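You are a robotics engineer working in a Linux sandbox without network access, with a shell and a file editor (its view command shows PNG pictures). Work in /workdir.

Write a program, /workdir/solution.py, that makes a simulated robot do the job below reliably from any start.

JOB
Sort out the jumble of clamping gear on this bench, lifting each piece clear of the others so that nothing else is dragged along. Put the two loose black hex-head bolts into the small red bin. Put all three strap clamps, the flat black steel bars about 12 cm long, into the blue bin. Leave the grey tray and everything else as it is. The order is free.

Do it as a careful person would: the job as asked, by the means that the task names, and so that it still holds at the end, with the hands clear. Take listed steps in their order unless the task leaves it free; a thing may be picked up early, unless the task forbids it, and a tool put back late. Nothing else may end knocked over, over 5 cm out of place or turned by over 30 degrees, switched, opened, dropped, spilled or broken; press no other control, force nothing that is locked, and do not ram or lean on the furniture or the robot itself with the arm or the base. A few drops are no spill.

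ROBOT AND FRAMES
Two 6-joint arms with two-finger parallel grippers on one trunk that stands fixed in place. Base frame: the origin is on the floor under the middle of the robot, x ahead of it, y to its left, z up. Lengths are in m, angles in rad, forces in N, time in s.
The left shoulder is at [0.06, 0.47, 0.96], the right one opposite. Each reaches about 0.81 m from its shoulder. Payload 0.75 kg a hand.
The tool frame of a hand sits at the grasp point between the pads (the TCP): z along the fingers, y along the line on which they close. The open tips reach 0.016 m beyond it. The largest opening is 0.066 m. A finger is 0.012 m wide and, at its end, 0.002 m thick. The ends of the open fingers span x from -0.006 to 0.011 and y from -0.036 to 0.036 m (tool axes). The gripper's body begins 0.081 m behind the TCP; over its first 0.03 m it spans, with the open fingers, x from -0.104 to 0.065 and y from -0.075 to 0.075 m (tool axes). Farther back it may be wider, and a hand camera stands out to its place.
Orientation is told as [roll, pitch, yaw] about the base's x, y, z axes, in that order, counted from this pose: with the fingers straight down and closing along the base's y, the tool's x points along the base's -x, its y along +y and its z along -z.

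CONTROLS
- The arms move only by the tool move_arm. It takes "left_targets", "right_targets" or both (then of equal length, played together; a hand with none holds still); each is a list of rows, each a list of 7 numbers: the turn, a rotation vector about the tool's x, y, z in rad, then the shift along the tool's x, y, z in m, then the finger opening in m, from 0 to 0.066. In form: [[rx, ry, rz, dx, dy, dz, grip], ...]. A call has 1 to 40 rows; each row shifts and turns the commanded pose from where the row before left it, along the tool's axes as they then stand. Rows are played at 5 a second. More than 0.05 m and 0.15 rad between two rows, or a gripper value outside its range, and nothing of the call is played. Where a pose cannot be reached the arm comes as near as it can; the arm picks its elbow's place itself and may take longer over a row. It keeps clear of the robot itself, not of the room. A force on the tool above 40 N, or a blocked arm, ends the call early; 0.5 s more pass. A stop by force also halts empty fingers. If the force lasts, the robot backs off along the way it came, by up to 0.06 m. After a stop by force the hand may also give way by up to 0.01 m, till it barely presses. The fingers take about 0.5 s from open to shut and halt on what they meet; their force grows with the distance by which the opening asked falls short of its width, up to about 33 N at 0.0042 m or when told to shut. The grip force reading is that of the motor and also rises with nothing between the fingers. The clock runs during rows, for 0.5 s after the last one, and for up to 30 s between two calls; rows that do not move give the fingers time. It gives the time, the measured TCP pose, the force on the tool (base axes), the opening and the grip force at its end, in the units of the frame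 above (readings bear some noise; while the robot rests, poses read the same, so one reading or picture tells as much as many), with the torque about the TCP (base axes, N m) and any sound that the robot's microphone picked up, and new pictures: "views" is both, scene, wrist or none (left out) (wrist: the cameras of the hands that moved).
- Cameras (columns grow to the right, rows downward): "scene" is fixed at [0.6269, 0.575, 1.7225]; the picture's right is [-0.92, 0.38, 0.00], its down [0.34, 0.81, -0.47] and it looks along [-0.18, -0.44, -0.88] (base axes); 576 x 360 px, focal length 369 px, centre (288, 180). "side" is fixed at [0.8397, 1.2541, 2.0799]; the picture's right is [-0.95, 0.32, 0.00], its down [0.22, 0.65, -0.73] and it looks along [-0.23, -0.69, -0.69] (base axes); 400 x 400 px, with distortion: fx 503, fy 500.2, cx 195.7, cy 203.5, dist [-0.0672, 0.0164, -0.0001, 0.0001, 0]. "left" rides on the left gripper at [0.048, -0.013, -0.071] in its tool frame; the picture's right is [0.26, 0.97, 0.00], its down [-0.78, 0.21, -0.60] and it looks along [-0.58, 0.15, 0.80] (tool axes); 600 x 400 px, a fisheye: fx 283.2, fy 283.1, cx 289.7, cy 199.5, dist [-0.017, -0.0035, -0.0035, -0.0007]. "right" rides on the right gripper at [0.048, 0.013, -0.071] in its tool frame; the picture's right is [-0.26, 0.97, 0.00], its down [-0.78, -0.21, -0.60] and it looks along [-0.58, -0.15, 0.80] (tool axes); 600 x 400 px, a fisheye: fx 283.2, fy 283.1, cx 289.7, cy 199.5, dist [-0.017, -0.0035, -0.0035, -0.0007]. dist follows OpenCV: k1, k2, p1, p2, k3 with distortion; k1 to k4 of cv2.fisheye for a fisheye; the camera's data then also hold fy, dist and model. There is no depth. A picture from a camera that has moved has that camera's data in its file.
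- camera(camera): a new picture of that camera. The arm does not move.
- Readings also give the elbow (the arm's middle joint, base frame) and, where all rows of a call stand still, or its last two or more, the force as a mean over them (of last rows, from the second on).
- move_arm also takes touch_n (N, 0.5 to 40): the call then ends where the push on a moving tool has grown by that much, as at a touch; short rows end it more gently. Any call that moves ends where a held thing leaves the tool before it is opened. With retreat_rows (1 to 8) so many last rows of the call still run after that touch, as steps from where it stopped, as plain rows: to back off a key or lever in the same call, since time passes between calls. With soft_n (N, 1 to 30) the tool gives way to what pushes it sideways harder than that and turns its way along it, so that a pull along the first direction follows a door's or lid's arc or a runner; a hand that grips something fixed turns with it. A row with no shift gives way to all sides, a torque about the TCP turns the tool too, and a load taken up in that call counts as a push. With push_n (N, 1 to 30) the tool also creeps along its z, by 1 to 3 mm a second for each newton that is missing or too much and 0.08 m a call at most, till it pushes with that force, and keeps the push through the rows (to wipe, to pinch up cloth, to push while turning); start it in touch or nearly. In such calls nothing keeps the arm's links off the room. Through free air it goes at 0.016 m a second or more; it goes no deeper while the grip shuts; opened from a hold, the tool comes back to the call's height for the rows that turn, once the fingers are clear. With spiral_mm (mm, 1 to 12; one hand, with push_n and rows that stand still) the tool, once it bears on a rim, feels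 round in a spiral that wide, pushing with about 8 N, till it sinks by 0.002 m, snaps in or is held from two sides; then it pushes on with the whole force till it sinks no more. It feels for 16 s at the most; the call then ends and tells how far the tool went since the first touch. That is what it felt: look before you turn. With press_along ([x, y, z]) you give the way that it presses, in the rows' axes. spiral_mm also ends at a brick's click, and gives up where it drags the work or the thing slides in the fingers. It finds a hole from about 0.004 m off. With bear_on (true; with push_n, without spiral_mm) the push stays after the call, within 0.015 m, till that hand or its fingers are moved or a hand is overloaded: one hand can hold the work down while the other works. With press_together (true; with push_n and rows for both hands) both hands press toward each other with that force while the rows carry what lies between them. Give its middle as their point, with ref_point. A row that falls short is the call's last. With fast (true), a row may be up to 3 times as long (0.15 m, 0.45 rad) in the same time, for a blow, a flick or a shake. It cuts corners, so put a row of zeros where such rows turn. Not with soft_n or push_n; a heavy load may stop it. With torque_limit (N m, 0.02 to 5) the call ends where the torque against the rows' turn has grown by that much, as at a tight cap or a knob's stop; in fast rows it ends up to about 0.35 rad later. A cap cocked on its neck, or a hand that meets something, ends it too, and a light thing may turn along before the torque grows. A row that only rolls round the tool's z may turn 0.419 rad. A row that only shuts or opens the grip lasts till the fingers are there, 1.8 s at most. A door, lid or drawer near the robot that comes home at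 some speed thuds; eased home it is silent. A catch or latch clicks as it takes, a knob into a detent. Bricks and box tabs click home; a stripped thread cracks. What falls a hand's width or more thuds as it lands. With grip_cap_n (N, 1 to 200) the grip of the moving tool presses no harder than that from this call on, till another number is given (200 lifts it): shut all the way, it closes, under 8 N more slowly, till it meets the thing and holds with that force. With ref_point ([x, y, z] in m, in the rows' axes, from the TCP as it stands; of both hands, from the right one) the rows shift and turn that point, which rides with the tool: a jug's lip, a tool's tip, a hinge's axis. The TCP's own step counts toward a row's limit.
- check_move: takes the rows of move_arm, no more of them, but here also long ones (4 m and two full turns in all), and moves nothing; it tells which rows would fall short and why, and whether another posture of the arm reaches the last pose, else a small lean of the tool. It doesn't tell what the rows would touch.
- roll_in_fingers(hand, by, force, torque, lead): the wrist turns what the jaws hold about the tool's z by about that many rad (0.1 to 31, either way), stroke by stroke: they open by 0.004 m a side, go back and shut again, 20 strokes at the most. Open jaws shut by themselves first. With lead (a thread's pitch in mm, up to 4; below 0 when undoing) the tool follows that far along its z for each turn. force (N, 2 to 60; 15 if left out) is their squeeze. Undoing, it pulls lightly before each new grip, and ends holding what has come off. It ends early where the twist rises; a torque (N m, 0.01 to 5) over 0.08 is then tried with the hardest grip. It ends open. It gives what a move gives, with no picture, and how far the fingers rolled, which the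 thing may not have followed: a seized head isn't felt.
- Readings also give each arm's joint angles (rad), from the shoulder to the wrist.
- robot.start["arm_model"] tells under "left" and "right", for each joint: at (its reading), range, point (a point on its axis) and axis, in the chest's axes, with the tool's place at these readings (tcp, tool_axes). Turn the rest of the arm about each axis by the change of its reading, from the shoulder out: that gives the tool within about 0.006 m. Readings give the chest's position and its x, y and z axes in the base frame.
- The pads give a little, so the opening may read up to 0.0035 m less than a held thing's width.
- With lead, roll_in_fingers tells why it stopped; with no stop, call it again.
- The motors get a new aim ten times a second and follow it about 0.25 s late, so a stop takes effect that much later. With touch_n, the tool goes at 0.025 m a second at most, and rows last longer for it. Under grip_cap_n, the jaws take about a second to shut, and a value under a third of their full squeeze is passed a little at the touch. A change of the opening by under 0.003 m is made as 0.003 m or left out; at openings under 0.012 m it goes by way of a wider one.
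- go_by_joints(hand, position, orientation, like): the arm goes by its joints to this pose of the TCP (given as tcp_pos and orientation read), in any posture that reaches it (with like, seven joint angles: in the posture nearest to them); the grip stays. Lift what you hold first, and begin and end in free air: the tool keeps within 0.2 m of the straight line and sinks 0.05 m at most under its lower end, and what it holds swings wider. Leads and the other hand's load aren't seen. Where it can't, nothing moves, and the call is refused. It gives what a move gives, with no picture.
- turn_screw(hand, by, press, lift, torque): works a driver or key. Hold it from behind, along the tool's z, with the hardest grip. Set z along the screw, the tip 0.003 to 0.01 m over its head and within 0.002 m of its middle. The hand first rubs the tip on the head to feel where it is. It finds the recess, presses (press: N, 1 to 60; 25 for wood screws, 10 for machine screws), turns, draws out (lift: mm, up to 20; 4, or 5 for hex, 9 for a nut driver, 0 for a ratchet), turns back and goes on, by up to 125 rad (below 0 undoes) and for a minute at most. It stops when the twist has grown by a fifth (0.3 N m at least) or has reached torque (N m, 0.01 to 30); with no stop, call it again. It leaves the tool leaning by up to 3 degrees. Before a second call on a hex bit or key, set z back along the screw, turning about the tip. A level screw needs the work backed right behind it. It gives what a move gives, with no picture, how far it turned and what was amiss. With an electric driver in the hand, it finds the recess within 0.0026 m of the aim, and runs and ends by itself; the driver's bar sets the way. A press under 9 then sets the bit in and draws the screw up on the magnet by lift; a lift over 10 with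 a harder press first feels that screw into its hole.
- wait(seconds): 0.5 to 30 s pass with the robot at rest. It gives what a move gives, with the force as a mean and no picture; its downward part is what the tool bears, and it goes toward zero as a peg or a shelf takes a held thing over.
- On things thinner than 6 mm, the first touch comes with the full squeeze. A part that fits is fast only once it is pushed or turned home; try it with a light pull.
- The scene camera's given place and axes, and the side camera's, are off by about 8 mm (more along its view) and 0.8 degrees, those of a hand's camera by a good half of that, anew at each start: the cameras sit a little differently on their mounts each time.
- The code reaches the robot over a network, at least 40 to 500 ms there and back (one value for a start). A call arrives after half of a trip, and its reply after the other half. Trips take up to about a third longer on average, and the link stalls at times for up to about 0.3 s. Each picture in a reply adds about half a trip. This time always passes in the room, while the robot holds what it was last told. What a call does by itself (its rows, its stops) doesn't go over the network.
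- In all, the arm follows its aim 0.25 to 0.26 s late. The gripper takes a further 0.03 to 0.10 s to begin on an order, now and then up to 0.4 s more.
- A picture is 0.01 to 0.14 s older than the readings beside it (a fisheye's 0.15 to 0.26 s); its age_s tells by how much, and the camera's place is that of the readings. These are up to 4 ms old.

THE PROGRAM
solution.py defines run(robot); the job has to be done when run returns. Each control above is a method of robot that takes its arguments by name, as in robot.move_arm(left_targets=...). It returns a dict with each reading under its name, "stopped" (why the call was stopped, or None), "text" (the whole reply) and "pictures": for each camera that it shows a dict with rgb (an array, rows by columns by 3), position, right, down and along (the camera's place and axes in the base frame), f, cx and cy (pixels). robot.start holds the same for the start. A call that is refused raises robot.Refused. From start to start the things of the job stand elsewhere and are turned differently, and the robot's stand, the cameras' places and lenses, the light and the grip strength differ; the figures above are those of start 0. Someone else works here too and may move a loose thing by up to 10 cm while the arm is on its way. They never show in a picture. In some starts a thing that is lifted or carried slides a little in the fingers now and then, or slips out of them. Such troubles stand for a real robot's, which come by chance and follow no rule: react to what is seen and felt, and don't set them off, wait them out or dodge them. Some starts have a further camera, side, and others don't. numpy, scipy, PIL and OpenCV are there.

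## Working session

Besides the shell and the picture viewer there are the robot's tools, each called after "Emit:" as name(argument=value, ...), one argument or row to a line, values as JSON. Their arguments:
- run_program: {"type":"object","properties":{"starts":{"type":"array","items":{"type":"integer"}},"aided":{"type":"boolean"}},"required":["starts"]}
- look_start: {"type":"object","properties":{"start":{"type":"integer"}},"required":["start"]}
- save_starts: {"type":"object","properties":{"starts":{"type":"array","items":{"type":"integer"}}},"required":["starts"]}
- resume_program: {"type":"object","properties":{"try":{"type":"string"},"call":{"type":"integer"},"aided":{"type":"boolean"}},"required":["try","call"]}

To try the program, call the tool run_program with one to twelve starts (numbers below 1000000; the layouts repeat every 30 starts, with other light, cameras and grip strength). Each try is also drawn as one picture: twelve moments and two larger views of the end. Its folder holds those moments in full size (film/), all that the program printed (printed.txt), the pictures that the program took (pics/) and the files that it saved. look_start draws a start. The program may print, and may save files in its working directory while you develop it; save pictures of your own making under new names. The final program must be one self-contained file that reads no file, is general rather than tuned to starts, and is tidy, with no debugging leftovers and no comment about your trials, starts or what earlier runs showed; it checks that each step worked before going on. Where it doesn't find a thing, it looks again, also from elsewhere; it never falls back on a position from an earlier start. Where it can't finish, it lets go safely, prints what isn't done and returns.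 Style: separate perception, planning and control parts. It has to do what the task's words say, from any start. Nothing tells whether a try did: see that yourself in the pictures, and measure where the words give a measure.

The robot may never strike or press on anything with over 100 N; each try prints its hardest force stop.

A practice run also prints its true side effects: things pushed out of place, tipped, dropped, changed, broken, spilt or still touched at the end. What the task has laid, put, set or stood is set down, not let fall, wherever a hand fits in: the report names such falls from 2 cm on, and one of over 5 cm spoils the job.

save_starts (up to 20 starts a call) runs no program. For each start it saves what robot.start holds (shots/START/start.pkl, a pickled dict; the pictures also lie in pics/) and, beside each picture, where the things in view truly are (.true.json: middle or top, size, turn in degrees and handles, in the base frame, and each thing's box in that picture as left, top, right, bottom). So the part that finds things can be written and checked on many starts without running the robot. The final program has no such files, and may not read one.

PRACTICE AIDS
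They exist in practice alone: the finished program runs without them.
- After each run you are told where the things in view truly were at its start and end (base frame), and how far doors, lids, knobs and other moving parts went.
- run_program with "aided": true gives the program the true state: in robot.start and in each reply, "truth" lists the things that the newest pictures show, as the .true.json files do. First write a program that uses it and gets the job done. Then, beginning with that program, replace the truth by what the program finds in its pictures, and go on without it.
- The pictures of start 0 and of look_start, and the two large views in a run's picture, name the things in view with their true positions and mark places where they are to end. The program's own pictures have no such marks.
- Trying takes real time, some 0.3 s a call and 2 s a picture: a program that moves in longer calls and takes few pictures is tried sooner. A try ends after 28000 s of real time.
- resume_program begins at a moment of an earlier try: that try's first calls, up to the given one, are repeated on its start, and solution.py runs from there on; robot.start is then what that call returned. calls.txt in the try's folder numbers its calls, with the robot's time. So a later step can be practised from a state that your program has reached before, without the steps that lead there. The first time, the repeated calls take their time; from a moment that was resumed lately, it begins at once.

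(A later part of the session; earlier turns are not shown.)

```bash
cd /workdir && wc -l src/*.py && ls dev
```

```text
     9 src/00_head.py
   149 src/10_geometry.py
   141 src/20_models.py
   222 src/30_view.py
   159 src/35_search.py
   110 src/40_estimate.py
   242 src/50_scene.py
   127 src/60_arm.py
   389 src/65_plan.py
   107 src/70_control.py
   147 src/80_worker.py
   180 src/90_job.py
  1982 total
aid1.py
base_explore.py
bench.py
build.sh
c1.py
c2.py
cam.py
ed.py
exp2.py
exp3.py
f2.sh
f3.sh
fake.py
fingerfit.py
fingerfit0.py
loads.pkl
logw.py
mont.py
reg.pkl
reg.py
reg2.py
shapefit.py
sol.py
sol_old.py
src_014
t1.py
t10.py
t11.py
t12.py
t13.py
t14.py
t15.py
t16.py
t2.py
t3.py
t4.py
t5.py
t6.py
t6b.py
t7.py
t7b.py
t8.py
t9.py
tools.py
truecam.py
truth.py
truthmodels.py
views0.pkl
```

```bash
cd /workdir && cat src/65_plan.py
```

```text
# --------------------------------------------------------------------------------------
# Planning: routes, grasps and places
# --------------------------------------------------------------------------------------

CARRY_HEIGHTS = BENCH_TOP + np.array([0.086, 0.098, 0.112])  # of the lowest point of hand and load
HEIGHT_COSTS = np.array([1.4, 0.4, 0.0])
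CLUTTER_HEIGHT = BENCH_TOP + 0.08  # the other things on the bench stay below it
CEILING = BENCH_TOP + 0.4  # the tapping arm's bars run above it
BEST_SIGHT = unit(np.array([-0.32, 0.0, 0.95]))  # from a hand's camera, clear of the fingers
TIP_BEYOND_GRIP = 0.007
DRAWN_IN, PARKED = (0.42, 1.75), (0.42, 1.5)  # upper arm and elbow
DETOUR = np.array([0.5, 0.4, 0.5, 0.8, 0.6, 1.5])
# By how much the hand leans out at the floor, how much more at the rim, and how deep it shifts across.
WAY_KINDS = box((0.0, 0.13, 0.26), (0.0, 0.2), (0.0, 0.034))
ROUTE_LEANS = np.linspace(-0.48, 0.48, 9)
FIRM_DEPTH = 0.013
RELEASE_PLAY = 0.011
HOPELESS = 15.0  # a plan of this cost is not tried
NO_LANE = 9.0  # the cost of leaving a piece no room in its bin
FINGER_EDGES = FINGER.corners[[(0, 3), (2, 4), (1, 5), (1, 6)], :]
FINGER_POINTS = np.vstack([np.linspace(*edge, 17) for edge in FINGER_EDGES]
                          + [FINGER.points[FINGER.points[:, 2] < -0.038][::2]])


def finger_points(side, offsets):
    return (FINGER_POINTS + np.multiply.outer(offsets, [[0.0, 1.0, 0.0]])) * (1, side, 1)


def hand_points(opening, load=None):
    """Points on the hand's edges, and on those of a load given in the tool's frame."""
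    parts = [HAND.points, HAND.corners, finger_points(1, opening / 2), finger_points(-1, opening / 2)]
    if load is not None:
        spine = np.linspace(*load.shape.ends, 14)
        parts.append(carry(load.pose, np.vstack([load.shape.corners, load.shape.points[::2], spine])))
    return np.vstack(parts)


def lowest(poses, points):
    return (poses[..., 2, :3] @ points.T).min(-1) + poses[..., 2, 3]


def top_of(thing):
    return carry(thing.pose, thing.shape.corners)[:, 2].max()


def crowding(points, obstacles):
    """A cost for each cloud of points: 0 in the open, 1 at a touch, steep beyond."""
    cost, flat = np.zeros(points.shape[:-2]), points.reshape(-1, 3)
    columns = np.ascontiguousarray(flat.T)
    for thing in obstacles:
        bulk, margin = thing.shape.bulk, thing.shape.margin
        corners = carry(thing.pose, bulk.corners).T
        near = ((columns > corners.min(1, keepdims=True) - margin)
                & (columns < corners.max(1, keepdims=True) + margin)).all(0)
        gaps = np.full(len(flat), margin)
        gaps[near] = bulk.distance(carry(inverse(thing.pose), flat[near]), margin)
        gap = gaps.reshape(points.shape[:-1]).min(-1)
        cost += ((1 - gap / margin) ** 2 - 1500 * np.minimum(gap, 0)) * margin / 0.008
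    return cost


def dense(corners, step=0.07):
    """A path of joint angles through corners, in small steps."""
    parts = [np.linspace(a, b, int(np.abs(b - a).max() / step) + 2)[1:]
             for a, b in zip(corners, corners[1:])]
    return np.vstack([corners[0]] + parts)


def plumb_path(arm, poses, heights, least_upper=-np.inf):
    """Joint angles at heights straight above tool poses."""
    above = shifted(poses[..., None, :, :], np.multiply.outer(heights, UP))
    return arm.with_upper_arm(arm.joints(above), least_upper)


def least_upper_for(shape, joints):
    """The shoulder can hold and lower a heavy load at a distance, but it cannot raise it."""
    return joints[..., UPPER] if shape.heavy else -np.inf


def cheapest_track(costs):
    """A column for each row, beginning and ending by the middle one and never skipping any."""
    columns, middle = np.arange(costs.shape[1]), costs.shape[1] // 2
    totals, track = [1e9 * (columns != middle)], [middle]
    for row in np.minimum(costs, 1e6):
        totals.append(row + minimum_filter1d(totals[-1], 3))
    for total in totals[:0:-1]:
        track.append(np.where(abs(columns - track[-1]) < 2, total, np.inf).argmin())
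    return track[:0:-1]


def route_through(arm, corners, points, obstacles, leans):
    """The cost and path of the way through some postures, raised above all that is on the bench.

    Where that gives more room, the hand takes on one of the leans.
    """
    path = np.pad(dense(corners), ((len(leans) // 3,), (0,)), "edge")
    layers = np.tile(path[:, None, None], (1, len(leans), len(CARRY_HEIGHTS), 1))
    layers = arm.leaning(layers, layers[..., UPPER], layers[..., ELBOW], leans[:, None])
    heights = lowest(arm.tool_pose(path), points)[:, None, None]
    for _ in range(3):
        layers = arm.raised(layers, np.maximum(CARRY_HEIGHTS, heights) - lowest(arm.tool_pose(layers), points))
    costs = HEIGHT_COSTS + arm.strain(layers) + crowding(arm.swept(layers, points[::3]), obstacles)
    track = np.arange(len(path)), cheapest_track(costs.min(2) + 2.5 * np.abs(leans))
    path = layers[(*track, minimum_filter1d(costs[track].argmin(1), 3))]
    path = dense(arm.stepped(dense([corners[0], *path, corners[-1]])))
    if arm.leeway(path).min() < min(arm.leeway(path[0]), 0) - 0.02:
        return np.inf, path
    swept = arm.swept(path, points)
    tops = swept[:, :len(points), 2].max(1)
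    costs = crowding(swept, obstacles) + 40 * np.maximum(tops - max(tops[0], CEILING), 0)
    tilts = np.arccos(-arm.tool_axes(path)[:, 2, 2].clip(-1, 1))
    costs += 6 * np.maximum(tilts - max(tilts[0], tilts[-1], 0.8), 0) ** 2
    unavoidable = max(costs[0] - 3, 0)
    winding = (np.abs(np.diff(corners, axis=0)).sum(0) - np.abs(path[-1] - path[0])).sum()
    return costs.max() - unavoidable + 0.5 * costs.mean() + 0.1 * winding, path


def plan_route(arm, start, goal, opening, obstacles, load=None, detours=0):
    """The cost and path of the best way between two postures. Where it is tight, detours are tried."""
    points, heavy = hand_points(opening, load), bool(load and load.shape.heavy)
    plain = [np.linspace(start, goal, 4)[1:3]]
    plain += [np.array([np.r_[end[0], reach, end[3:]] for end in (start, goal)])
              for reach in [start[1:3], goal[1:3]] + [DRAWN_IN] * (not heavy)]
    best, random = (np.inf, None, plain[0]), np.random.default_rng(0)
    for rank in range(len(plain) + detours):
        handicap = 0.15 * rank if rank < len(plain) else 0.8
        if best[0] < handicap + 0.15:
            break
        if rank < len(plain):
            vias = plain[rank]
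        else:
            parent = best[2] if rank % 3 else plain[random.integers(len(plain))]
            vias = parent + random.normal(size=(2, 6)) * DETOUR * random.random(6) ** 2
        for leans in (np.zeros(1), ROUTE_LEANS):
            cost, path = route_through(arm, [start, *vias, goal], points, obstacles, leans)
            best = min(best, (cost + handicap, path, vias), key=lambda route: route[0])
            if best[0] < 2 or rank >= len(plain):
                break
    return best[:2]


def plan_park(arm, obstacles):
    """A posture near the shoulder with room all round."""
    swivels = -np.sign(arm.shoulder[1]) * np.array([0.15, -0.15, 0.3, 0.45])
    postures = arm.with_wrist(swivels, *np.outer(PARKED, np.ones(4)), FINGERS_DOWN)
    swept = arm.swept(postures, hand_points(FULL_OPENING))
    rooms = [thing.shape.bulk.distance(carry(inverse(thing.pose), swept), 0.06).min(1) for thing in obstacles]
    return postures[np.min(rooms + [np.full(4, 0.06)], 0).argmax()]


def up_to_rim(arm, route, load, target):
    """A long route only as far as a container's rim, where it pays to look again."""
    poses = arm.tool_pose(route)
    corners = carry(inverse(target.pose) @ poses @ load.pose, load.shape.corners)
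    near = np.argmax((np.abs(corners[..., :2]) - target.shape.half).max(-1).min(-1) < 0.025)
    return route[:near] if gap_between(poses[0], poses[near])[0] > 0.07 else route


def from_the_top(pieces):
    """The pieces in groups: those that lean on something, then the clamps, then the bolts."""
    def depth(piece):
        return piece.pose[2, 3] < settled(piece.shape, piece.pose)[2, 3] + 0.008, not piece.shape.heavy

    return [list(group) for _, group in itertools.groupby(sorted(pieces, key=depth), depth)]


def upright_frame(pose):
    """A frame at a lying piece: x along it, y across the faces to grip, z up."""
    side = min(pose[:3, 1:3].T, key=lambda axis: abs(axis[2]))
    along = min(pose[:3, 0], np.cross(pose[:3, 0], side), key=lambda axis: abs(axis[2]))
    side = side * np.copysign(1, np.cross(along, side)[2])
    return make_pose(pose[:3, 3], np.c_[along, side, np.cross(along, side)])


class Load:
    """A piece in the fingers. pose is in the tool's frame, lie in the piece's upright frame."""

    def __init__(self, piece, pose, lie):
        self.piece, self.shape, self.pose, self.lie = piece, piece.shape, pose, lie


class Grasp:
    """One way to take a piece. pose is that of the open hand in the piece's frame.

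    A shallow grasp beside a wall serves only to ease the piece out, along the tool's y.
    """

    def __init__(self, cost, shut_pose, width, depth, plays, load):
        self.cost, self.width, self.depth, self.load = cost, width, depth, load
        self.ease_out = (depth < FIRM_DEPTH) * np.sign(plays[0] - plays[1]) * 0.017
        plays = np.minimum(plays, plays.min() + 0.004)
        self.pose = shut_pose @ make_pose((0, (plays[0] - plays[1]) / 2, 0))
        self.opening = width + plays.sum()


def grasp_options(arm, piece, obstacles):
    """Grasps that the arm reaches and can lift from, best first."""
    frame = upright_frame(piece.pose)
    lie = inverse(frame) @ piece.pose
    waist, bottom = carry(lie, piece.shape.waist), lowest(lie, piece.shape.corners)
    width, top = np.ptp(waist[:, 1]), waist[:, 2].max()
    deepest = max(top - 0.021, bottom + 0.0025)
    tips = [deepest] + [z for z in top - (0.016, 0.01, 0.007) if z > deepest + 0.003 and piece.shape.heavy]
    steep = 0.24 if piece.shape.heavy else 0.4  # a flat face, unlike a shank, tips under a sideways lean
    flip, pitch, roll, tip, station = np.array(list(itertools.product(
        (0, np.pi), np.linspace(-0.77, 0.77, 15), np.linspace(-steep, steep, 5), tips,
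        (-0.015, 0, 0.015) if piece.shape.heavy else [0]))).T
    centres = waist.mean(0) * (1, 1, 0) + np.c_[station, 0 * tip, tip + TIP_BEYOND_GRIP]
    square = about(2, flip) @ FINGERS_DOWN @ about(1, pitch)
    held, shut = (make_pose(centres, axes) @ make_pose(-GRIP_POINT)
                  for axes in (square, about(0, roll) @ square))
    poses = frame @ shut
    joints = arm.joints(poses)
    lifts = plumb_path(arm, poses, [0.025, 0.05], least_upper_for(piece.shape, joints[:, None]))
    costs = (0.8 * pitch ** 2 + 0.7 * (roll / steep) ** 2 + 130 * (tip - deepest) + 70 * np.abs(station)
             + arm.strain(joints) + arm.strain(lifts).max(-1))
    kept = np.flatnonzero(np.isfinite(costs))
    poses, costs, held, lifts = poses[kept], costs[kept], held[kept], lifts[kept]

    plays, chosen = np.array([0.004, 0.006, 0.009, 0.012]), []
    for side in (1, -1):
        points = carry(poses[:, None], finger_points(side, width / 2 + plays))
        grounded = np.maximum(frame[2, 3] + bottom + 0.001 - points[..., 2].min(-1), 0)
        tightness = (crowding(points, obstacles).cumsum(-1) + 2 * (1 - plays / plays[-1]) ** 2
                     + (grounded / 0.004) ** 2)
        chosen.append(plays[tightness.argmin(-1)])
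        costs = costs + tightness.min(-1)
    costs[(top - tip[kept] < FIRM_DEPTH) & (chosen[0] == chosen[1])] = np.inf
    body = carry(np.concatenate([poses[:, None], arm.tool_pose(lifts[:, -1:])], 1), HAND.points)
    costs = costs + crowding(body, obstacles + [piece]).max(-1) + low_body_cost(poses)
    order, kinds = np.argsort(costs), (flip + pitch)[kept]
    best = [i for rank, i in enumerate(order) if (kinds[order[:rank]] == kinds[i]).sum() < 3]
    return [Grasp(costs[i], inverse(piece.pose) @ poses[i], width, top - tip[kept[i]], np.array(chosen)[:, i],
                  Load(piece, inverse(held[i]) @ lie, lie))
            for i in best]


def low_body_cost(poses):
    return (np.maximum(CLUTTER_HEIGHT - lowest(poses, HAND.corners), 0) / 0.035) ** 2


def lanes_in(bin_shape, size):
    """Where pieces of a size can lie side by side in a bin, with room for the fingers.

    Each row holds: pattern, lane, x, y, yaw. The lanes of one pattern fit beside each other.
    """
    inner, rows = 2 * (bin_shape.half - WALL), []
    pitch, border = size[1] + 0.016, size[1] / 2 + 0.026
    for pattern, (way, count, skew) in enumerate(itertools.product((0, 1), (2, 3, 4), np.linspace(-0.34, 0.34, 5))):
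        slack = (inner[1 - way] - (count - 1) * pitch - 2 * border) / (count + 1)
        if not -0.002 < slack < 0.016:
            continue
        free = (inner[way] - size[0]) / 2 - 0.006
        for lane, along, flip in itertools.product(
                range(count), np.linspace(-free, free, 1 + 2 * round(free / 0.025)), (0, np.pi)):
            across = (lane - (count - 1) / 2) * (pitch + slack)
            rows.append((pattern, lane, *np.roll((along, across), way), way * np.pi / 2 + flip + skew))
    return np.array(rows)


def ways_down(arm, load, target, lanes, floor, least_upper):
    """Postures from above a bin's rim down to each spot, by all the kinds of way there are.

    A slanted way enters over the pattern's nearest spot and shifts across under the rim.
    """
    corners = carry(load.lie, load.shape.corners)
    middle = (corners.min(0) + corners.max(0)) / 2
    spots = target.pose @ make_pose(lanes[:, 2:5] * (1, 1, 0), about(2, lanes[:, 4]))
    outward = spots[:, :3, 3] - arm.shoulder
    nearest = np.where(lanes[:, :1] == lanes[:, 0], np.linalg.norm(outward, axis=1), np.inf).argmin(1)
    lean, entry_lean, dip = WAY_KINDS.T[..., None]
    shares, progress = np.array([(1, 0.85, 0.45, 0, 0), (0, 0.55, 0.9, 1, 100)])
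    twists = np.concatenate([(outward[nearest] - outward)[:, None, None] * ((dip > 0) * shares)[..., None],
                             unit(np.cross(outward, UP))[:, None, None] * (lean + entry_lean * shares)[..., None]], -1)
    poses = reached = nudged((spots @ make_pose(-middle) @ load.lie @ inverse(load.pose))[:, None, None], twists)
    levels = np.maximum(CARRY_HEIGHTS[0] - np.where(dip > 0, dip, 0.057) * progress, floor)
    for _ in range(3):
        misses = levels - lowest(reached, carry(load.pose, load.shape.corners))
        poses = shifted(poses, np.multiply.outer(misses, UP))
        ways = arm.with_upper_arm(arm.joints(poses), least_upper)
        reached = arm.tool_pose(ways)
    return ways.reshape(-1, len(shares), 6)


def place_options(arm, start, load, width, target, obstacles, to_follow, floor):
    """Ways down into a bin, with their costs and the costs that they leave to the pieces to follow."""
    corners = carry(load.lie, load.shape.corners)
    lanes = lanes_in(target.shape, np.ptp(corners, axis=0))
    ways = ways_down(arm, load, target, lanes, floor, least_upper_for(load.shape, start))
    ends = arm.tool_pose(ways[:, -1])
    lying = ends @ load.pose @ inverse(load.lie)
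    fall, change = lying[:, 2, 3] + corners[:, 2].min() - floor, np.abs(ways[:, 0] - start).sum(-1)
    costs = (arm.strain(ways).max(-1) + (fall / 0.012) ** 2 + 12 * (1 - lying[:, 2, 2]) + low_body_cost(ends)
             + np.tile(WAY_KINDS @ (0, 2, 9), len(lanes)) + 0.05 * change + np.minimum(2 * change, 1.2)
             + 60 * np.ptp(np.minimum(ways[:, :-1, ELBOW], STRETCHED), axis=1) * np.tile(WAY_KINDS[:, 2] > 0, len(lanes)))
    costs[np.ptp(ways, axis=1).max(-1) > 1.0] = np.inf

    keys, lane_of = np.unique(lanes[:, :2].repeat(len(WAY_KINDS), 0), axis=0, return_inverse=True)
    points = hand_points(width + RELEASE_PLAY / 2, load)
    kept = np.flatnonzero(costs < min(costs.min() + 5, HOPELESS))
    rough = costs[kept] + crowding(arm.swept(ways[kept][:, (0, 3, 4)], points[::8]), obstacles).max(-1)
    order = kept[np.argsort(rough)]
    kept = np.concatenate([order[lane_of[order] == lane][:5] for lane in range(len(keys))])
    costs, lane_of = costs[kept] + crowding(arm.swept(ways[kept], points), obstacles).max(-1), lane_of[kept]

    lane_costs = np.array([costs[lane_of == lane].min(initial=NO_LANE) for lane in range(len(keys))])
    left_over = np.zeros(len(kept))
    for lane, key in enumerate(keys):
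        others = sorted(lane_costs[(keys[:, 0] == key[0]) & (keys[:, 1] != key[1])])
        left_over[lane_of == lane] = 0.5 * sum((others + [NO_LANE] * to_follow)[:to_follow])
    return costs, left_over, ways[kept]


def plan_carry(arm, start, load, width, target, obstacles, to_follow):
    """The cost, the route and the way down that bring a load into its bin, or None.

    Only where the bin's floor has no room is the load laid on what is there already.
    """
    tops = [top_of(thing) + 0.002 for thing in obstacles if thing.shape is load.shape and lies_in(thing, target)]
    for storey, floor in enumerate([BENCH_TOP + FLOOR] + sorted(tops)[-1:]):
        costs, left_over, ways = place_options(arm, start, load, width, target, obstacles, to_follow, floor)
        totals, best = np.where(costs < HOPELESS, costs + left_over, np.inf), (np.inf, None, None)
        for i in np.argsort(totals)[:8]:
            if totals[i] < best[0] - 1.5:
                cost, route = plan_route(arm, start, ways[i, 0], width, obstacles, load)
                if cost < HOPELESS and cost + totals[i] < best[0]:
                    best = cost + totals[i], route, ways[i]
        if best[1] is not None:
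            return best[0] + storey * HOPELESS, *best[1:]
    return None


def over(arm, pose, opening):
    """The postures straight above a grasp, up to the height at which the hand travels."""
    return plumb_path(arm, pose, np.linspace(0, CARRY_HEIGHTS[0] - lowest(pose, hand_points(opening)), 9))


def plan_lift(arm, pose, load, obstacles):
    """The way up from a grasp, which begins by drawing the piece away from its neighbours."""
    shifts = np.vstack([(0, 0), ring(0.004, 8), ring(0.008, 8)]) @ levelled(pose)[:3, :2].T
    points = carry(shifted(pose, shifts + 0.008 * UP), hand_points(0.02, load))
    shift = shifts[np.argmin(sum(crowding(points, [thing]) for thing in obstacles) + 3 * np.abs(shifts).sum(1))]
    return plumb_path(arm, shifted(pose, shift), np.linspace(0.006, 0.05, 5),
                      least_upper_for(load.shape, arm.joints(pose)))


def plan_grasp(arm, now, piece, target, obstacles, to_follow):
    """The grasp that serves best for the whole way of a piece into its bin, or None."""
    best, tried = (np.inf, None), []
    for grasp in grasp_options(arm, piece, obstacles):
        if grasp.cost > min(best[0], HOPELESS) or best[0] < grasp.cost + 0.35 * len(tried) + 1.2 < HOPELESS:
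            break
        pose = piece.pose @ grasp.pose
        eased = shifted(piece.pose, grasp.ease_out * pose[:3, 1] * (1, 1, 0))
        if (any(within(grasp.pose, other, 0.012, 0.13) for other in tried)
                or grasp.ease_out and any(overlaps(piece.shape, eased, other) for other in obstacles)):
            continue
        tried.append(grasp.pose)
        lifted = plan_lift(arm, pose, grasp.load, obstacles)[-1]
        plan = plan_carry(arm, lifted, grasp.load, grasp.width, target, obstacles, to_follow)
        if plan is not None:
            above = over(arm, pose, grasp.opening)[-1]
            tightness = crowding(arm.swept(above, hand_points(FULL_OPENING)), obstacles) + arm.strain(above)
            if tightness < HOPELESS / 2:
                cost = grasp.cost + tightness + plan[0] + 0.05 * np.abs(above - now).sum()
                best = min(best, (cost, grasp), key=lambda option: option[0])
    return best[1]


def plan_look(arm, now, camera, spots, obstacles, earlier):
    """A posture from which the camera sees most of the spots anew, or None."""
    centre = spots.mean(0)
    bearing = np.arctan2(*(centre - arm.shoulder)[1::-1])
    swing, pitch, spin, distance = np.array(list(itertools.product(
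        (-0.5, 0.0, 0.5), (0.0, 0.25, 0.5, 0.75), (-0.8, -0.4, 0.0, 0.4, 0.8), (0.19, 0.24, 0.3, 0.4)))).T
    axes = about(2, bearing + swing) @ about(1, -pitch) @ about(2, spin) @ FINGERS_DOWN
    poses = make_pose(centre, axes) @ make_pose(-camera.mount[:3, 3] - distance[:, None] * BEST_SIGHT)
    joints, points, eyes = arm.joints(poses), hand_points(FULL_OPENING), poses @ camera.mount
    shown = camera.view.shows(camera.view.pixels(carry(inverse(eyes), spots))).mean(1)
    costs = (arm.strain(joints) + 3 * crowding(arm.swept(joints, points[::3]), obstacles) + 5 * (1 - shown)
             + 5 * distance + 2 * pitch ** 2 + 0.05 * np.abs(joints - now).sum(-1))
    for eye in earlier:
        costs += 3 * np.exp(-((eyes[:, :3, 3] - eye) ** 2).sum(1) / 0.08 ** 2)
    heights = carry(poses, points)[..., 2]
    costs[(heights.min(1) < CARRY_HEIGHTS[1]) | (heights.max(1) > CEILING) | (joints[:, ELBOW] < 0.6)] = np.inf
    for i in np.argsort(costs)[:6]:
        if costs[i] < HOPELESS and plan_route(arm, now, joints[i], FULL_OPENING, obstacles)[0] < HOPELESS / 4:
            return joints[i]
    return None
```

```bash
cd /workdir && cat src/60_arm.py src/70_control.py src/80_worker.py
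```

```text
# --------------------------------------------------------------------------------------
# Planning: what an arm reaches
# --------------------------------------------------------------------------------------

SWIVEL, UPPER, ELBOW = range(3)
STRETCHED = 0.8  # elbow bend under which the joints' friction reads as a large force
FOREARM_POINTS = box((-0.02, 0.02), (-0.033, 0.033), np.linspace(0.06, 0.26, 9))


class ArmModel:
    """Joints in order: swivel, upper arm, elbow, forearm roll, wrist bend, tool roll.

    Upper arm and elbow lower the tool as they grow. offset is the twist that leads from
    the tool's pose by the joints to its true pose.
    """

    def __init__(self, start, side):
        model = start["arm_model"][side]
        shoulder, elbow, wrist = np.array(model["point"])[[1, 3, 5]]
        self.shoulder, self.offset = shoulder + start["chest position"], np.zeros(6)
        self.upper, self.fore, self.hand = (
            np.linalg.norm(v) for v in (elbow - shoulder, wrist - elbow, model["tcp"] - wrist))
        ahead = np.cross(model["axis"][1], UP)
        crank = np.arctan2((elbow - shoulder) @ ahead, (elbow - shoulder) @ UP) - model["at"][1]
        self.limits = np.delete(np.array(model["range"]), 2, axis=0)
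        self.limits[UPPER] = 0.2, self.limits[UPPER, 1] + crank  # chucks hang behind the shoulders
        self.limits[ELBOW] = 0.33, self.limits[ELBOW, 1] - crank  # a straight elbow locks
        self.limits[4, 0] = 0.2  # a straight wrist would make both rolls swing

    def joints(self, poses):
        """The joint angles for tool poses, with the elbow up. Out of reach, it is straight."""
        poses = nudged(poses, -self.offset)
        wrist = poses[..., :3, 3] - self.hand * poses[..., :3, 2] - self.shoulder
        cosine = ((wrist ** 2).sum(-1) - self.upper ** 2 - self.fore ** 2) / (2 * self.upper * self.fore)
        elbow = np.arccos(np.clip(cosine, -1, 1))
        upper = (np.arctan2(np.hypot(wrist[..., 0], wrist[..., 1]), wrist[..., 2])
                 - np.arctan2(self.fore * np.sin(elbow), self.upper + self.fore * np.cos(elbow)))
        return self.with_wrist(np.arctan2(wrist[..., 1], wrist[..., 0]), upper, elbow, poses[..., :3, :3])

    @staticmethod
    def with_wrist(swivel, upper, elbow, axes):
        r = about(1, -upper - elbow) @ about(2, -swivel) @ axes
        return np.stack([swivel, upper, elbow, np.arctan2(r[..., 1, 2], r[..., 0, 2]),
                         np.arccos(np.clip(r[..., 2, 2], -1, 1)),
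                         np.arctan2(r[..., 2, 1], -r[..., 2, 0])], -1)

    @staticmethod
    def tool_axes(joints):
        swivel, upper, elbow, roll, bend, twist = np.moveaxis(joints, -1, 0)
        return (about(2, swivel) @ about(1, upper + elbow)
                @ about(2, roll) @ about(1, bend) @ about(2, twist))

    def tool_pose(self, joints):
        swivel, upper, elbow = np.moveaxis(joints, -1, 0)[:3]
        links = self.upper * about(1, upper) + self.fore * about(1, upper + elbow)
        axes = self.tool_axes(joints)
        position = self.shoulder + (about(2, swivel) @ links + self.hand * axes)[..., 2]
        return nudged(make_pose(position, axes), self.offset)

    def swept(self, joints, points):
        """Where points of the tool's frame and the forearm's sides are in some postures."""
        swivel, upper, elbow = np.moveaxis(joints, -1, 0)[:3]
        forearm = make_pose(self.shoulder + self.upper * (about(2, swivel) @ about(1, upper))[..., 2],
                            about(2, swivel) @ about(1, upper + elbow))
        return np.concatenate([carry(self.tool_pose(joints), points), carry(forearm, FOREARM_POINTS)], -2)

    def leeway(self, joints):
        """The angle that is left to the nearest end of a joint's range."""
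        return np.minimum(joints - self.limits[:, 0], self.limits[:, 1] - joints).min(-1)

    def strain(self, joints):
        """A cost for postures near the ends of the arm's reach; infinite beyond them."""
        leeway = self.leeway(joints)
        stretch = np.maximum(STRETCHED + 0.05 - joints[..., ELBOW], 0)
        return np.where(leeway > 0, np.maximum(1 - leeway / 0.2, 0) ** 2 + 3 * stretch ** 2, np.inf)

    def hand_in_plane(self, joints):
        """From the wrist to the tool in the arm's plane, as a complex number: up, and outward."""
        axes = about(2, -joints[..., SWIVEL]) @ self.tool_axes(joints)
        return self.hand * (axes[..., 2, 2] + 1j * axes[..., 0, 2])

    def leaning(self, joints, upper, elbow, lean):
        swivel = joints[..., SWIVEL]
        axes = about(2, swivel) @ about(1, lean) @ about(2, -swivel) @ self.tool_axes(joints)
        return self.with_wrist(swivel, upper, elbow, axes)

    def with_upper_arm(self, joints, least):
        """The same tool position with the upper arm's angle kept above least; the hand leans for it."""
        upper, elbow, hand = joints[..., UPPER], joints[..., ELBOW], self.hand_in_plane(joints)
        held = np.maximum(upper, least)
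        span = (self.upper * (np.exp(1j * upper) - np.exp(1j * held))
                + self.fore * np.exp(1j * (upper + elbow)) + hand)
        cosine = (self.fore ** 2 + abs(span) ** 2 - abs(hand) ** 2) / (2 * self.fore * abs(span))
        slope = np.angle(span) % (2 * np.pi) - np.arccos(np.clip(cosine, -1, 1))
        lean = np.angle((span - self.fore * np.exp(1j * slope)) / hand)
        return np.where((held > upper)[..., None], self.leaning(joints, held, slope - held, lean), joints)

    def raised(self, joints, heights):
        """The tool lifted by the elbow. Where that would come too straight, the hand leans out."""
        upper, elbow, hand = joints[..., UPPER], joints[..., ELBOW], self.hand_in_plane(joints)
        wanted = np.cos(upper + elbow) + heights / self.fore
        slope = np.maximum(np.arccos(np.clip(wanted, -1, 1)), upper + np.minimum(elbow, 0.47))
        rest = (wanted - np.cos(slope)) * self.fore
        lean = np.arccos(np.clip((hand.real + rest) / abs(hand), -1, 1)) - np.angle(hand) % (2 * np.pi)
        return self.leaning(joints, upper, slope - upper, lean * (rest > 1e-6))

    def stepped(self, path):
        """A path on which a stretched arm moves its upper arm and elbow in turn, rising first.

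        Moved against each other there, their friction would add up to a stop on force.
        """
        steps = np.diff(path, axis=0)
        opposed = ((steps[:, UPPER] * steps[:, ELBOW] < -1e-6)
                   & (np.minimum(path[1:, ELBOW], path[:-1, ELBOW]) < STRETCHED))
        parts, first = [path[:1]], 0
        while first < len(steps):
            last = first + 1
            while (opposed[first] and last < len(steps) and opposed[last]
                   and abs(path[last + 1, ELBOW] - path[first, ELBOW]) < 0.17):
                last += 1
            if opposed[first]:
                middle = (path[first] + path[last]) / 2
                top = np.minimum(path[first], path[last])
                parts.append([self.with_wrist(middle[SWIVEL], top[UPPER], top[ELBOW], self.tool_axes(middle))])
            parts.append(path[last:last + 1])
            first = last
        return np.concatenate(parts)
# --------------------------------------------------------------------------------------
# Control
# --------------------------------------------------------------------------------------

BRISK, GENTLE = 0.03, 0.007  # the tool's way in one row
JOINT_PACE = np.array([0.045, 0.035, 0.06, 0.1, 0.1, 0.12])
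JOINT_STIFFNESS = np.array([np.inf, 265.0, 227.0, 78.0, 37.0, 10.0])
JOINT_FRICTION = np.array([0.0025, 0.01, 0.008, 0.004, 0.005, 0.004])  # as the lag that it causes
FOLLOW_RATE = 0.6  # the share of the way to its aim that a joint covers in one row
CLAMP_WEIGHT = 6.4
MOST_ROWS = 40


class Setback(Exception):
    """A step did not work."""


class Hand:
    """Moves one soft arm along paths of joint angles, aiming ahead by what it will lag."""

    def __init__(self, robot, side):
        self.robot, self.side = robot, side
        self.arm, self.motors = ArmModel(robot.start, side), ArmModel(robot.start, side)
        self.opening, self.load = FULL_OPENING, None
        self.take_readings(robot.start)
        self.aim_at_reading()

    @property
    def pose(self):
        return nudged(self.reading, self.arm.offset)

    @property
    def is_empty(self):
        return self.width < 0.008

    def take_readings(self, reply):
        axes = Rotation.from_euler("xyz", reply[self.side + "_orientation"]).as_matrix()
        self.reading = make_pose(reply[self.side + "_tcp_pos"], axes @ FINGERS_DOWN)
        self.joints = self.motors.joints(self.reading)
        self.width = reply[self.side + "_gripper_width"]

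    def aim_at_reading(self):
        self.aim, self.heading, self.bias = self.joints, np.zeros(6), np.zeros(6)

    def picture(self):
        return self.robot.camera(camera=self.side)["pictures"][self.side]

    def lag(self, joints):
        """How far the joints come to rest from their aim, by the way in which each last moved."""
        poses = self.motors.tool_pose(joints + np.vstack([np.zeros(6), 1e-3 * np.eye(6)]))
        falling, rising = -JOINT_FRICTION, JOINT_FRICTION.copy()
        palm = carry(poses[0], -0.1 * UP[None])[0]
        rising[UPPER] = 0.06 * np.linalg.norm((palm - self.motors.shoulder)[:2])
        lag = (falling * (1 + self.heading) + rising * (1 - self.heading)) / 2 + self.bias
        if self.load and self.load.shape.heavy:
            levers = (poses[1:, 2, 3] - poses[0, 2, 3]) / 1e-3
            lag -= 0.6 * CLAMP_WEIGHT * levers / JOINT_STIFFNESS
        return lag

    def paced(self, path, pace):
        """The postures to pass, one a row."""
        path = dense([self.joints, *path])
        ways = np.linalg.norm(np.diff(self.motors.tool_pose(path)[:, :3, 3], axis=0), axis=1)
        spans = np.maximum((np.abs(np.diff(path, axis=0)) / JOINT_PACE).max(1), ways / pace)
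        times = np.r_[0, np.cumsum(spans)]
        ticks = np.linspace(0, times[-1], int(times[-1]) + 2)
        return self.arm.stepped(np.stack([np.interp(ticks, times, angles) for angles in path.T], 1))

    def follow(self, path, pace=BRISK, may_touch=False):
        """Moves along the path and tells by how much the tool misses its end."""
        postures, trailing, rows = self.paced(path, pace), self.joints, []
        for before, joints in zip(postures, [*postures[1:], postures[-1]]):
            motion, step = FOLLOW_RATE * (joints - trailing), np.abs(joints - before)
            trailing = trailing + motion
            self.heading = np.clip(self.heading + motion / 8e-4, -1, 1)
            for resting, moving in ((UPPER, ELBOW), (ELBOW, UPPER)):
                if joints[ELBOW] < STRETCHED + 0.1 and step[resting] < 0.03 * step[moving] > 3e-4:
                    self.heading[resting], trailing[resting] = 0.3 * self.heading[moving], joints[resting]
            aim = joints - self.lag(joints)
            aim[ELBOW] = max(aim[ELBOW], 0.22)
            rows += self.rows_to(aim)
        self.play(rows)
        if not may_touch:
            gain = 0.5 * min(self.joints[ELBOW] / STRETCHED, 1) ** 2
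            self.bias = np.clip(self.bias + gain * np.clip(self.joints - postures[-1], -0.02, 0.02), -0.05, 0.05)
        return self.reading[:3, 3] - self.motors.tool_pose(postures[-1])[:3, 3]

    def rows_to(self, aim):
        shift, angle = gap_between(*self.motors.tool_pose(np.array([self.aim, aim])))
        count = int(max(shift / 0.04, angle / 0.14)) + 1
        poses, self.aim = self.motors.tool_pose(np.linspace(self.aim, aim, count + 1)), aim
        return [np.r_[turn_vector(step[:3, :3]), step[:3, 3]] for step in inverse(poses[:-1]) @ poses[1:]]

    def grip(self, opening):
        self.opening = min(opening, FULL_OPENING)
        self.play(np.zeros((3, 6)))

    def play(self, rows):
        for first in range(0, len(rows), MOST_ROWS):
            targets = [[*map(float, row), float(self.opening)] for row in rows[first:first + MOST_ROWS]]
            reply = self.robot.move_arm(**{self.side + "_targets": targets})
            self.take_readings(reply)
            if reply["stopped"] or "out of reach" in reply["text"]:
                self.aim_at_reading()
                raise Setback(reply["stopped"] or "out of reach")
            if self.load and self.is_empty:
                raise Setback(f"the {self.load.piece.name} slipped out")
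# --------------------------------------------------------------------------------------
# The steps of one arm
# --------------------------------------------------------------------------------------

class Worker:
    """One arm with its camera. A step that does not work raises a Setback.

    way_out holds the postures by which the hand came down among the things, lowest first.
    """

    def __init__(self, hand, camera, scene):
        self.hand, self.arm, self.camera, self.scene = hand, hand.arm, camera, scene
        self.parked, self.way_out = False, []

    def take_picture(self):
        hand, camera = self.hand, self.camera
        doubt = camera.advance(hand.picture(), hand.reading, hand.width, hand.load)
        self.scene.estimate.loosen(camera, doubt)

    def look(self):
        self.take_picture()
        self.scene.see(self.camera)
        self.arm.offset = self.camera.offset

    def watch(self, thing, expected):
        self.look()
        if thing.pose is None or not within(thing.pose, expected, 0.008, 0.12):
            raise Setback(f"the {thing.name} is not where it was seen before")

    def travel(self, joints):
        cost, route = plan_route(self.arm, self.hand.joints, joints, FULL_OPENING, self.scene.obstacles(), detours=200)
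        if cost > HOPELESS:
            raise Setback("the hand's way is not free")
        self.parked, self.way_out, self.hand.opening = False, [], FULL_OPENING
        self.hand.follow(route)

    def face(self, spots, earlier):
        """Brings the camera to see the spots from a new place, and tells whether there is one."""
        joints = plan_look(self.arm, self.hand.joints, self.camera, spots, self.scene.obstacles(), earlier)
        if joints is not None:
            earlier.append((self.arm.tool_pose(joints) @ self.camera.mount)[:3, 3])
            self.travel(joints)
        return joints is not None

    def park(self):
        if not self.parked:
            self.travel(plan_park(self.arm, self.scene.obstacles()))
            self.parked = True

    def least_upper(self):
        return least_upper_for(self.hand.load.shape, self.hand.joints) if self.hand.load else -np.inf

    def rise(self, heights, pose, may_touch=False):
        """Moves through heights above a pose, and tells by how much it misses the last."""
        return self.hand.follow(plumb_path(self.arm, pose, heights, self.least_upper()), GENTLE, may_touch)

    def take(self, piece, grasp):
        hand, planned_for = self.hand, piece.pose
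        self.travel(over(self.arm, piece.pose @ grasp.pose, grasp.opening)[-1])
        self.watch(piece, planned_for)
        pose, hand.opening = piece.pose @ grasp.pose, grasp.opening
        self.way_out = over(self.arm, pose, grasp.opening)
        hover = top_of(piece) + 0.015 - lowest(pose, hand_points(grasp.opening))
        self.rise([hover], pose)
        self.watch(piece, planned_for)
        miss = self.rise(np.linspace(hover - 0.008, 0, 3), piece.pose @ grasp.pose, may_touch=True)
        if miss[2] > (grasp.depth if grasp.ease_out else 0.007):
            raise Setback(f"the fingers did not get down beside the {piece.name}")
        hand.grip(0.0)
        self.scene.lose(piece)
        if abs(hand.width - grasp.width) > 0.003:
            raise Setback(f"the fingers did not shut on the {piece.name} alone")
        hand.load = Load(piece, shifted(grasp.load.pose, -miss @ hand.pose[:3, :3] * (1, 0, 1)), grasp.load.lie)
        self.scene.stir(hand.pose[:3, 3])

    def lift(self):
        self.hand.follow(plan_lift(self.arm, self.hand.pose, self.hand.load, self.scene.obstacles()), GENTLE)

    def feel_down(self, pose, depth=0.03):
        """Lowers the load through a pose until it rests, and tells how far above that pose it does."""
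        for height in np.arange(0.003, -depth, -0.004):
            if self.rise([height], pose, may_touch=True)[2] > 0.0045:
                break
        self.rise([0.0], self.hand.pose, may_touch=True)
        return self.hand.pose[2, 3] - pose[2, 3]

    def let_go(self):
        hand, load = self.hand, self.hand.load
        self.scene.stir(hand.pose[:3, 3])
        self.scene.place(load.piece, settled(load.shape, hand.pose @ load.pose))
        hand.load = None
        self.get_clear()

    def ease_out(self, distance):
        """Sets the load down a little farther from the wall beside it."""
        hand = self.hand
        pose = shifted(hand.pose, distance * unit(hand.pose[:3, 1] * (1, 1, 0)))
        self.rise([0.008], hand.pose)
        self.rise([0.008], pose)
        self.way_out = over(self.arm, pose, hand.width)[:-2]
        self.feel_down(pose)
        self.let_go()

    def approach(self, target, to_follow):
        """Carries the load over a container, looking on the way, and gives the way down into it."""
        hand, arm = self.hand, self.arm
        for _ in range(7):
            self.look()
            if target.pose is None:
                raise Setback(f"the {target.name} is not where it was seen before")
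            plan = plan_carry(arm, hand.joints, hand.load, hand.width, target, self.scene.obstacles(), to_follow)
            if plan is None:
                break
            _, route, way = plan
            if within(hand.pose, arm.tool_pose(way[0]), 0.015, 0.15):
                return way
            self.way_out = []
            hand.follow(up_to_rim(arm, route, hand.load, target))
        raise Setback(f"there is no way into the {target.name}")

    def deliver(self, target, to_follow):
        hand, way = self.hand, self.approach(target, to_follow)
        self.way_out = way[::-1]
        if hand.follow(way[1:-1], GENTLE)[2] > 0.02 or self.feel_down(self.arm.tool_pose(way[-1])) > 0.025:
            raise Setback(f"the way down into the {target.name} is blocked")
        self.let_go()
        hand.grip(FULL_OPENING)
        self.look()

    def put_down_here(self):
        hand = self.hand
        self.way_out = [hand.joints]
        self.feel_down(hand.pose, lowest(hand.pose @ hand.load.pose, hand.load.shape.corners) - BENCH_TOP + 0.01)
        self.let_go()

    def get_clear(self):
        """Takes the hand back up from among the things, with nothing in it but its load."""
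        hand, arm = self.hand, self.arm
        if hand.load and hand.is_empty:
            hand.load.piece.last_seen, hand.load = hand.pose @ hand.load.pose, None
        if not hand.load and hand.opening == 0:
            hand.grip(hand.width + RELEASE_PLAY)
        higher = [joints for joints in self.way_out if arm.tool_pose(joints)[2, 3] > hand.pose[2, 3] + 0.008]
        if higher:
            path = arm.with_upper_arm(np.array(higher), self.least_upper())
            hand.follow([hand.joints, *path[arm.leeway(path) > -0.02]], 2 * GENTLE)
        self.way_out = []
```

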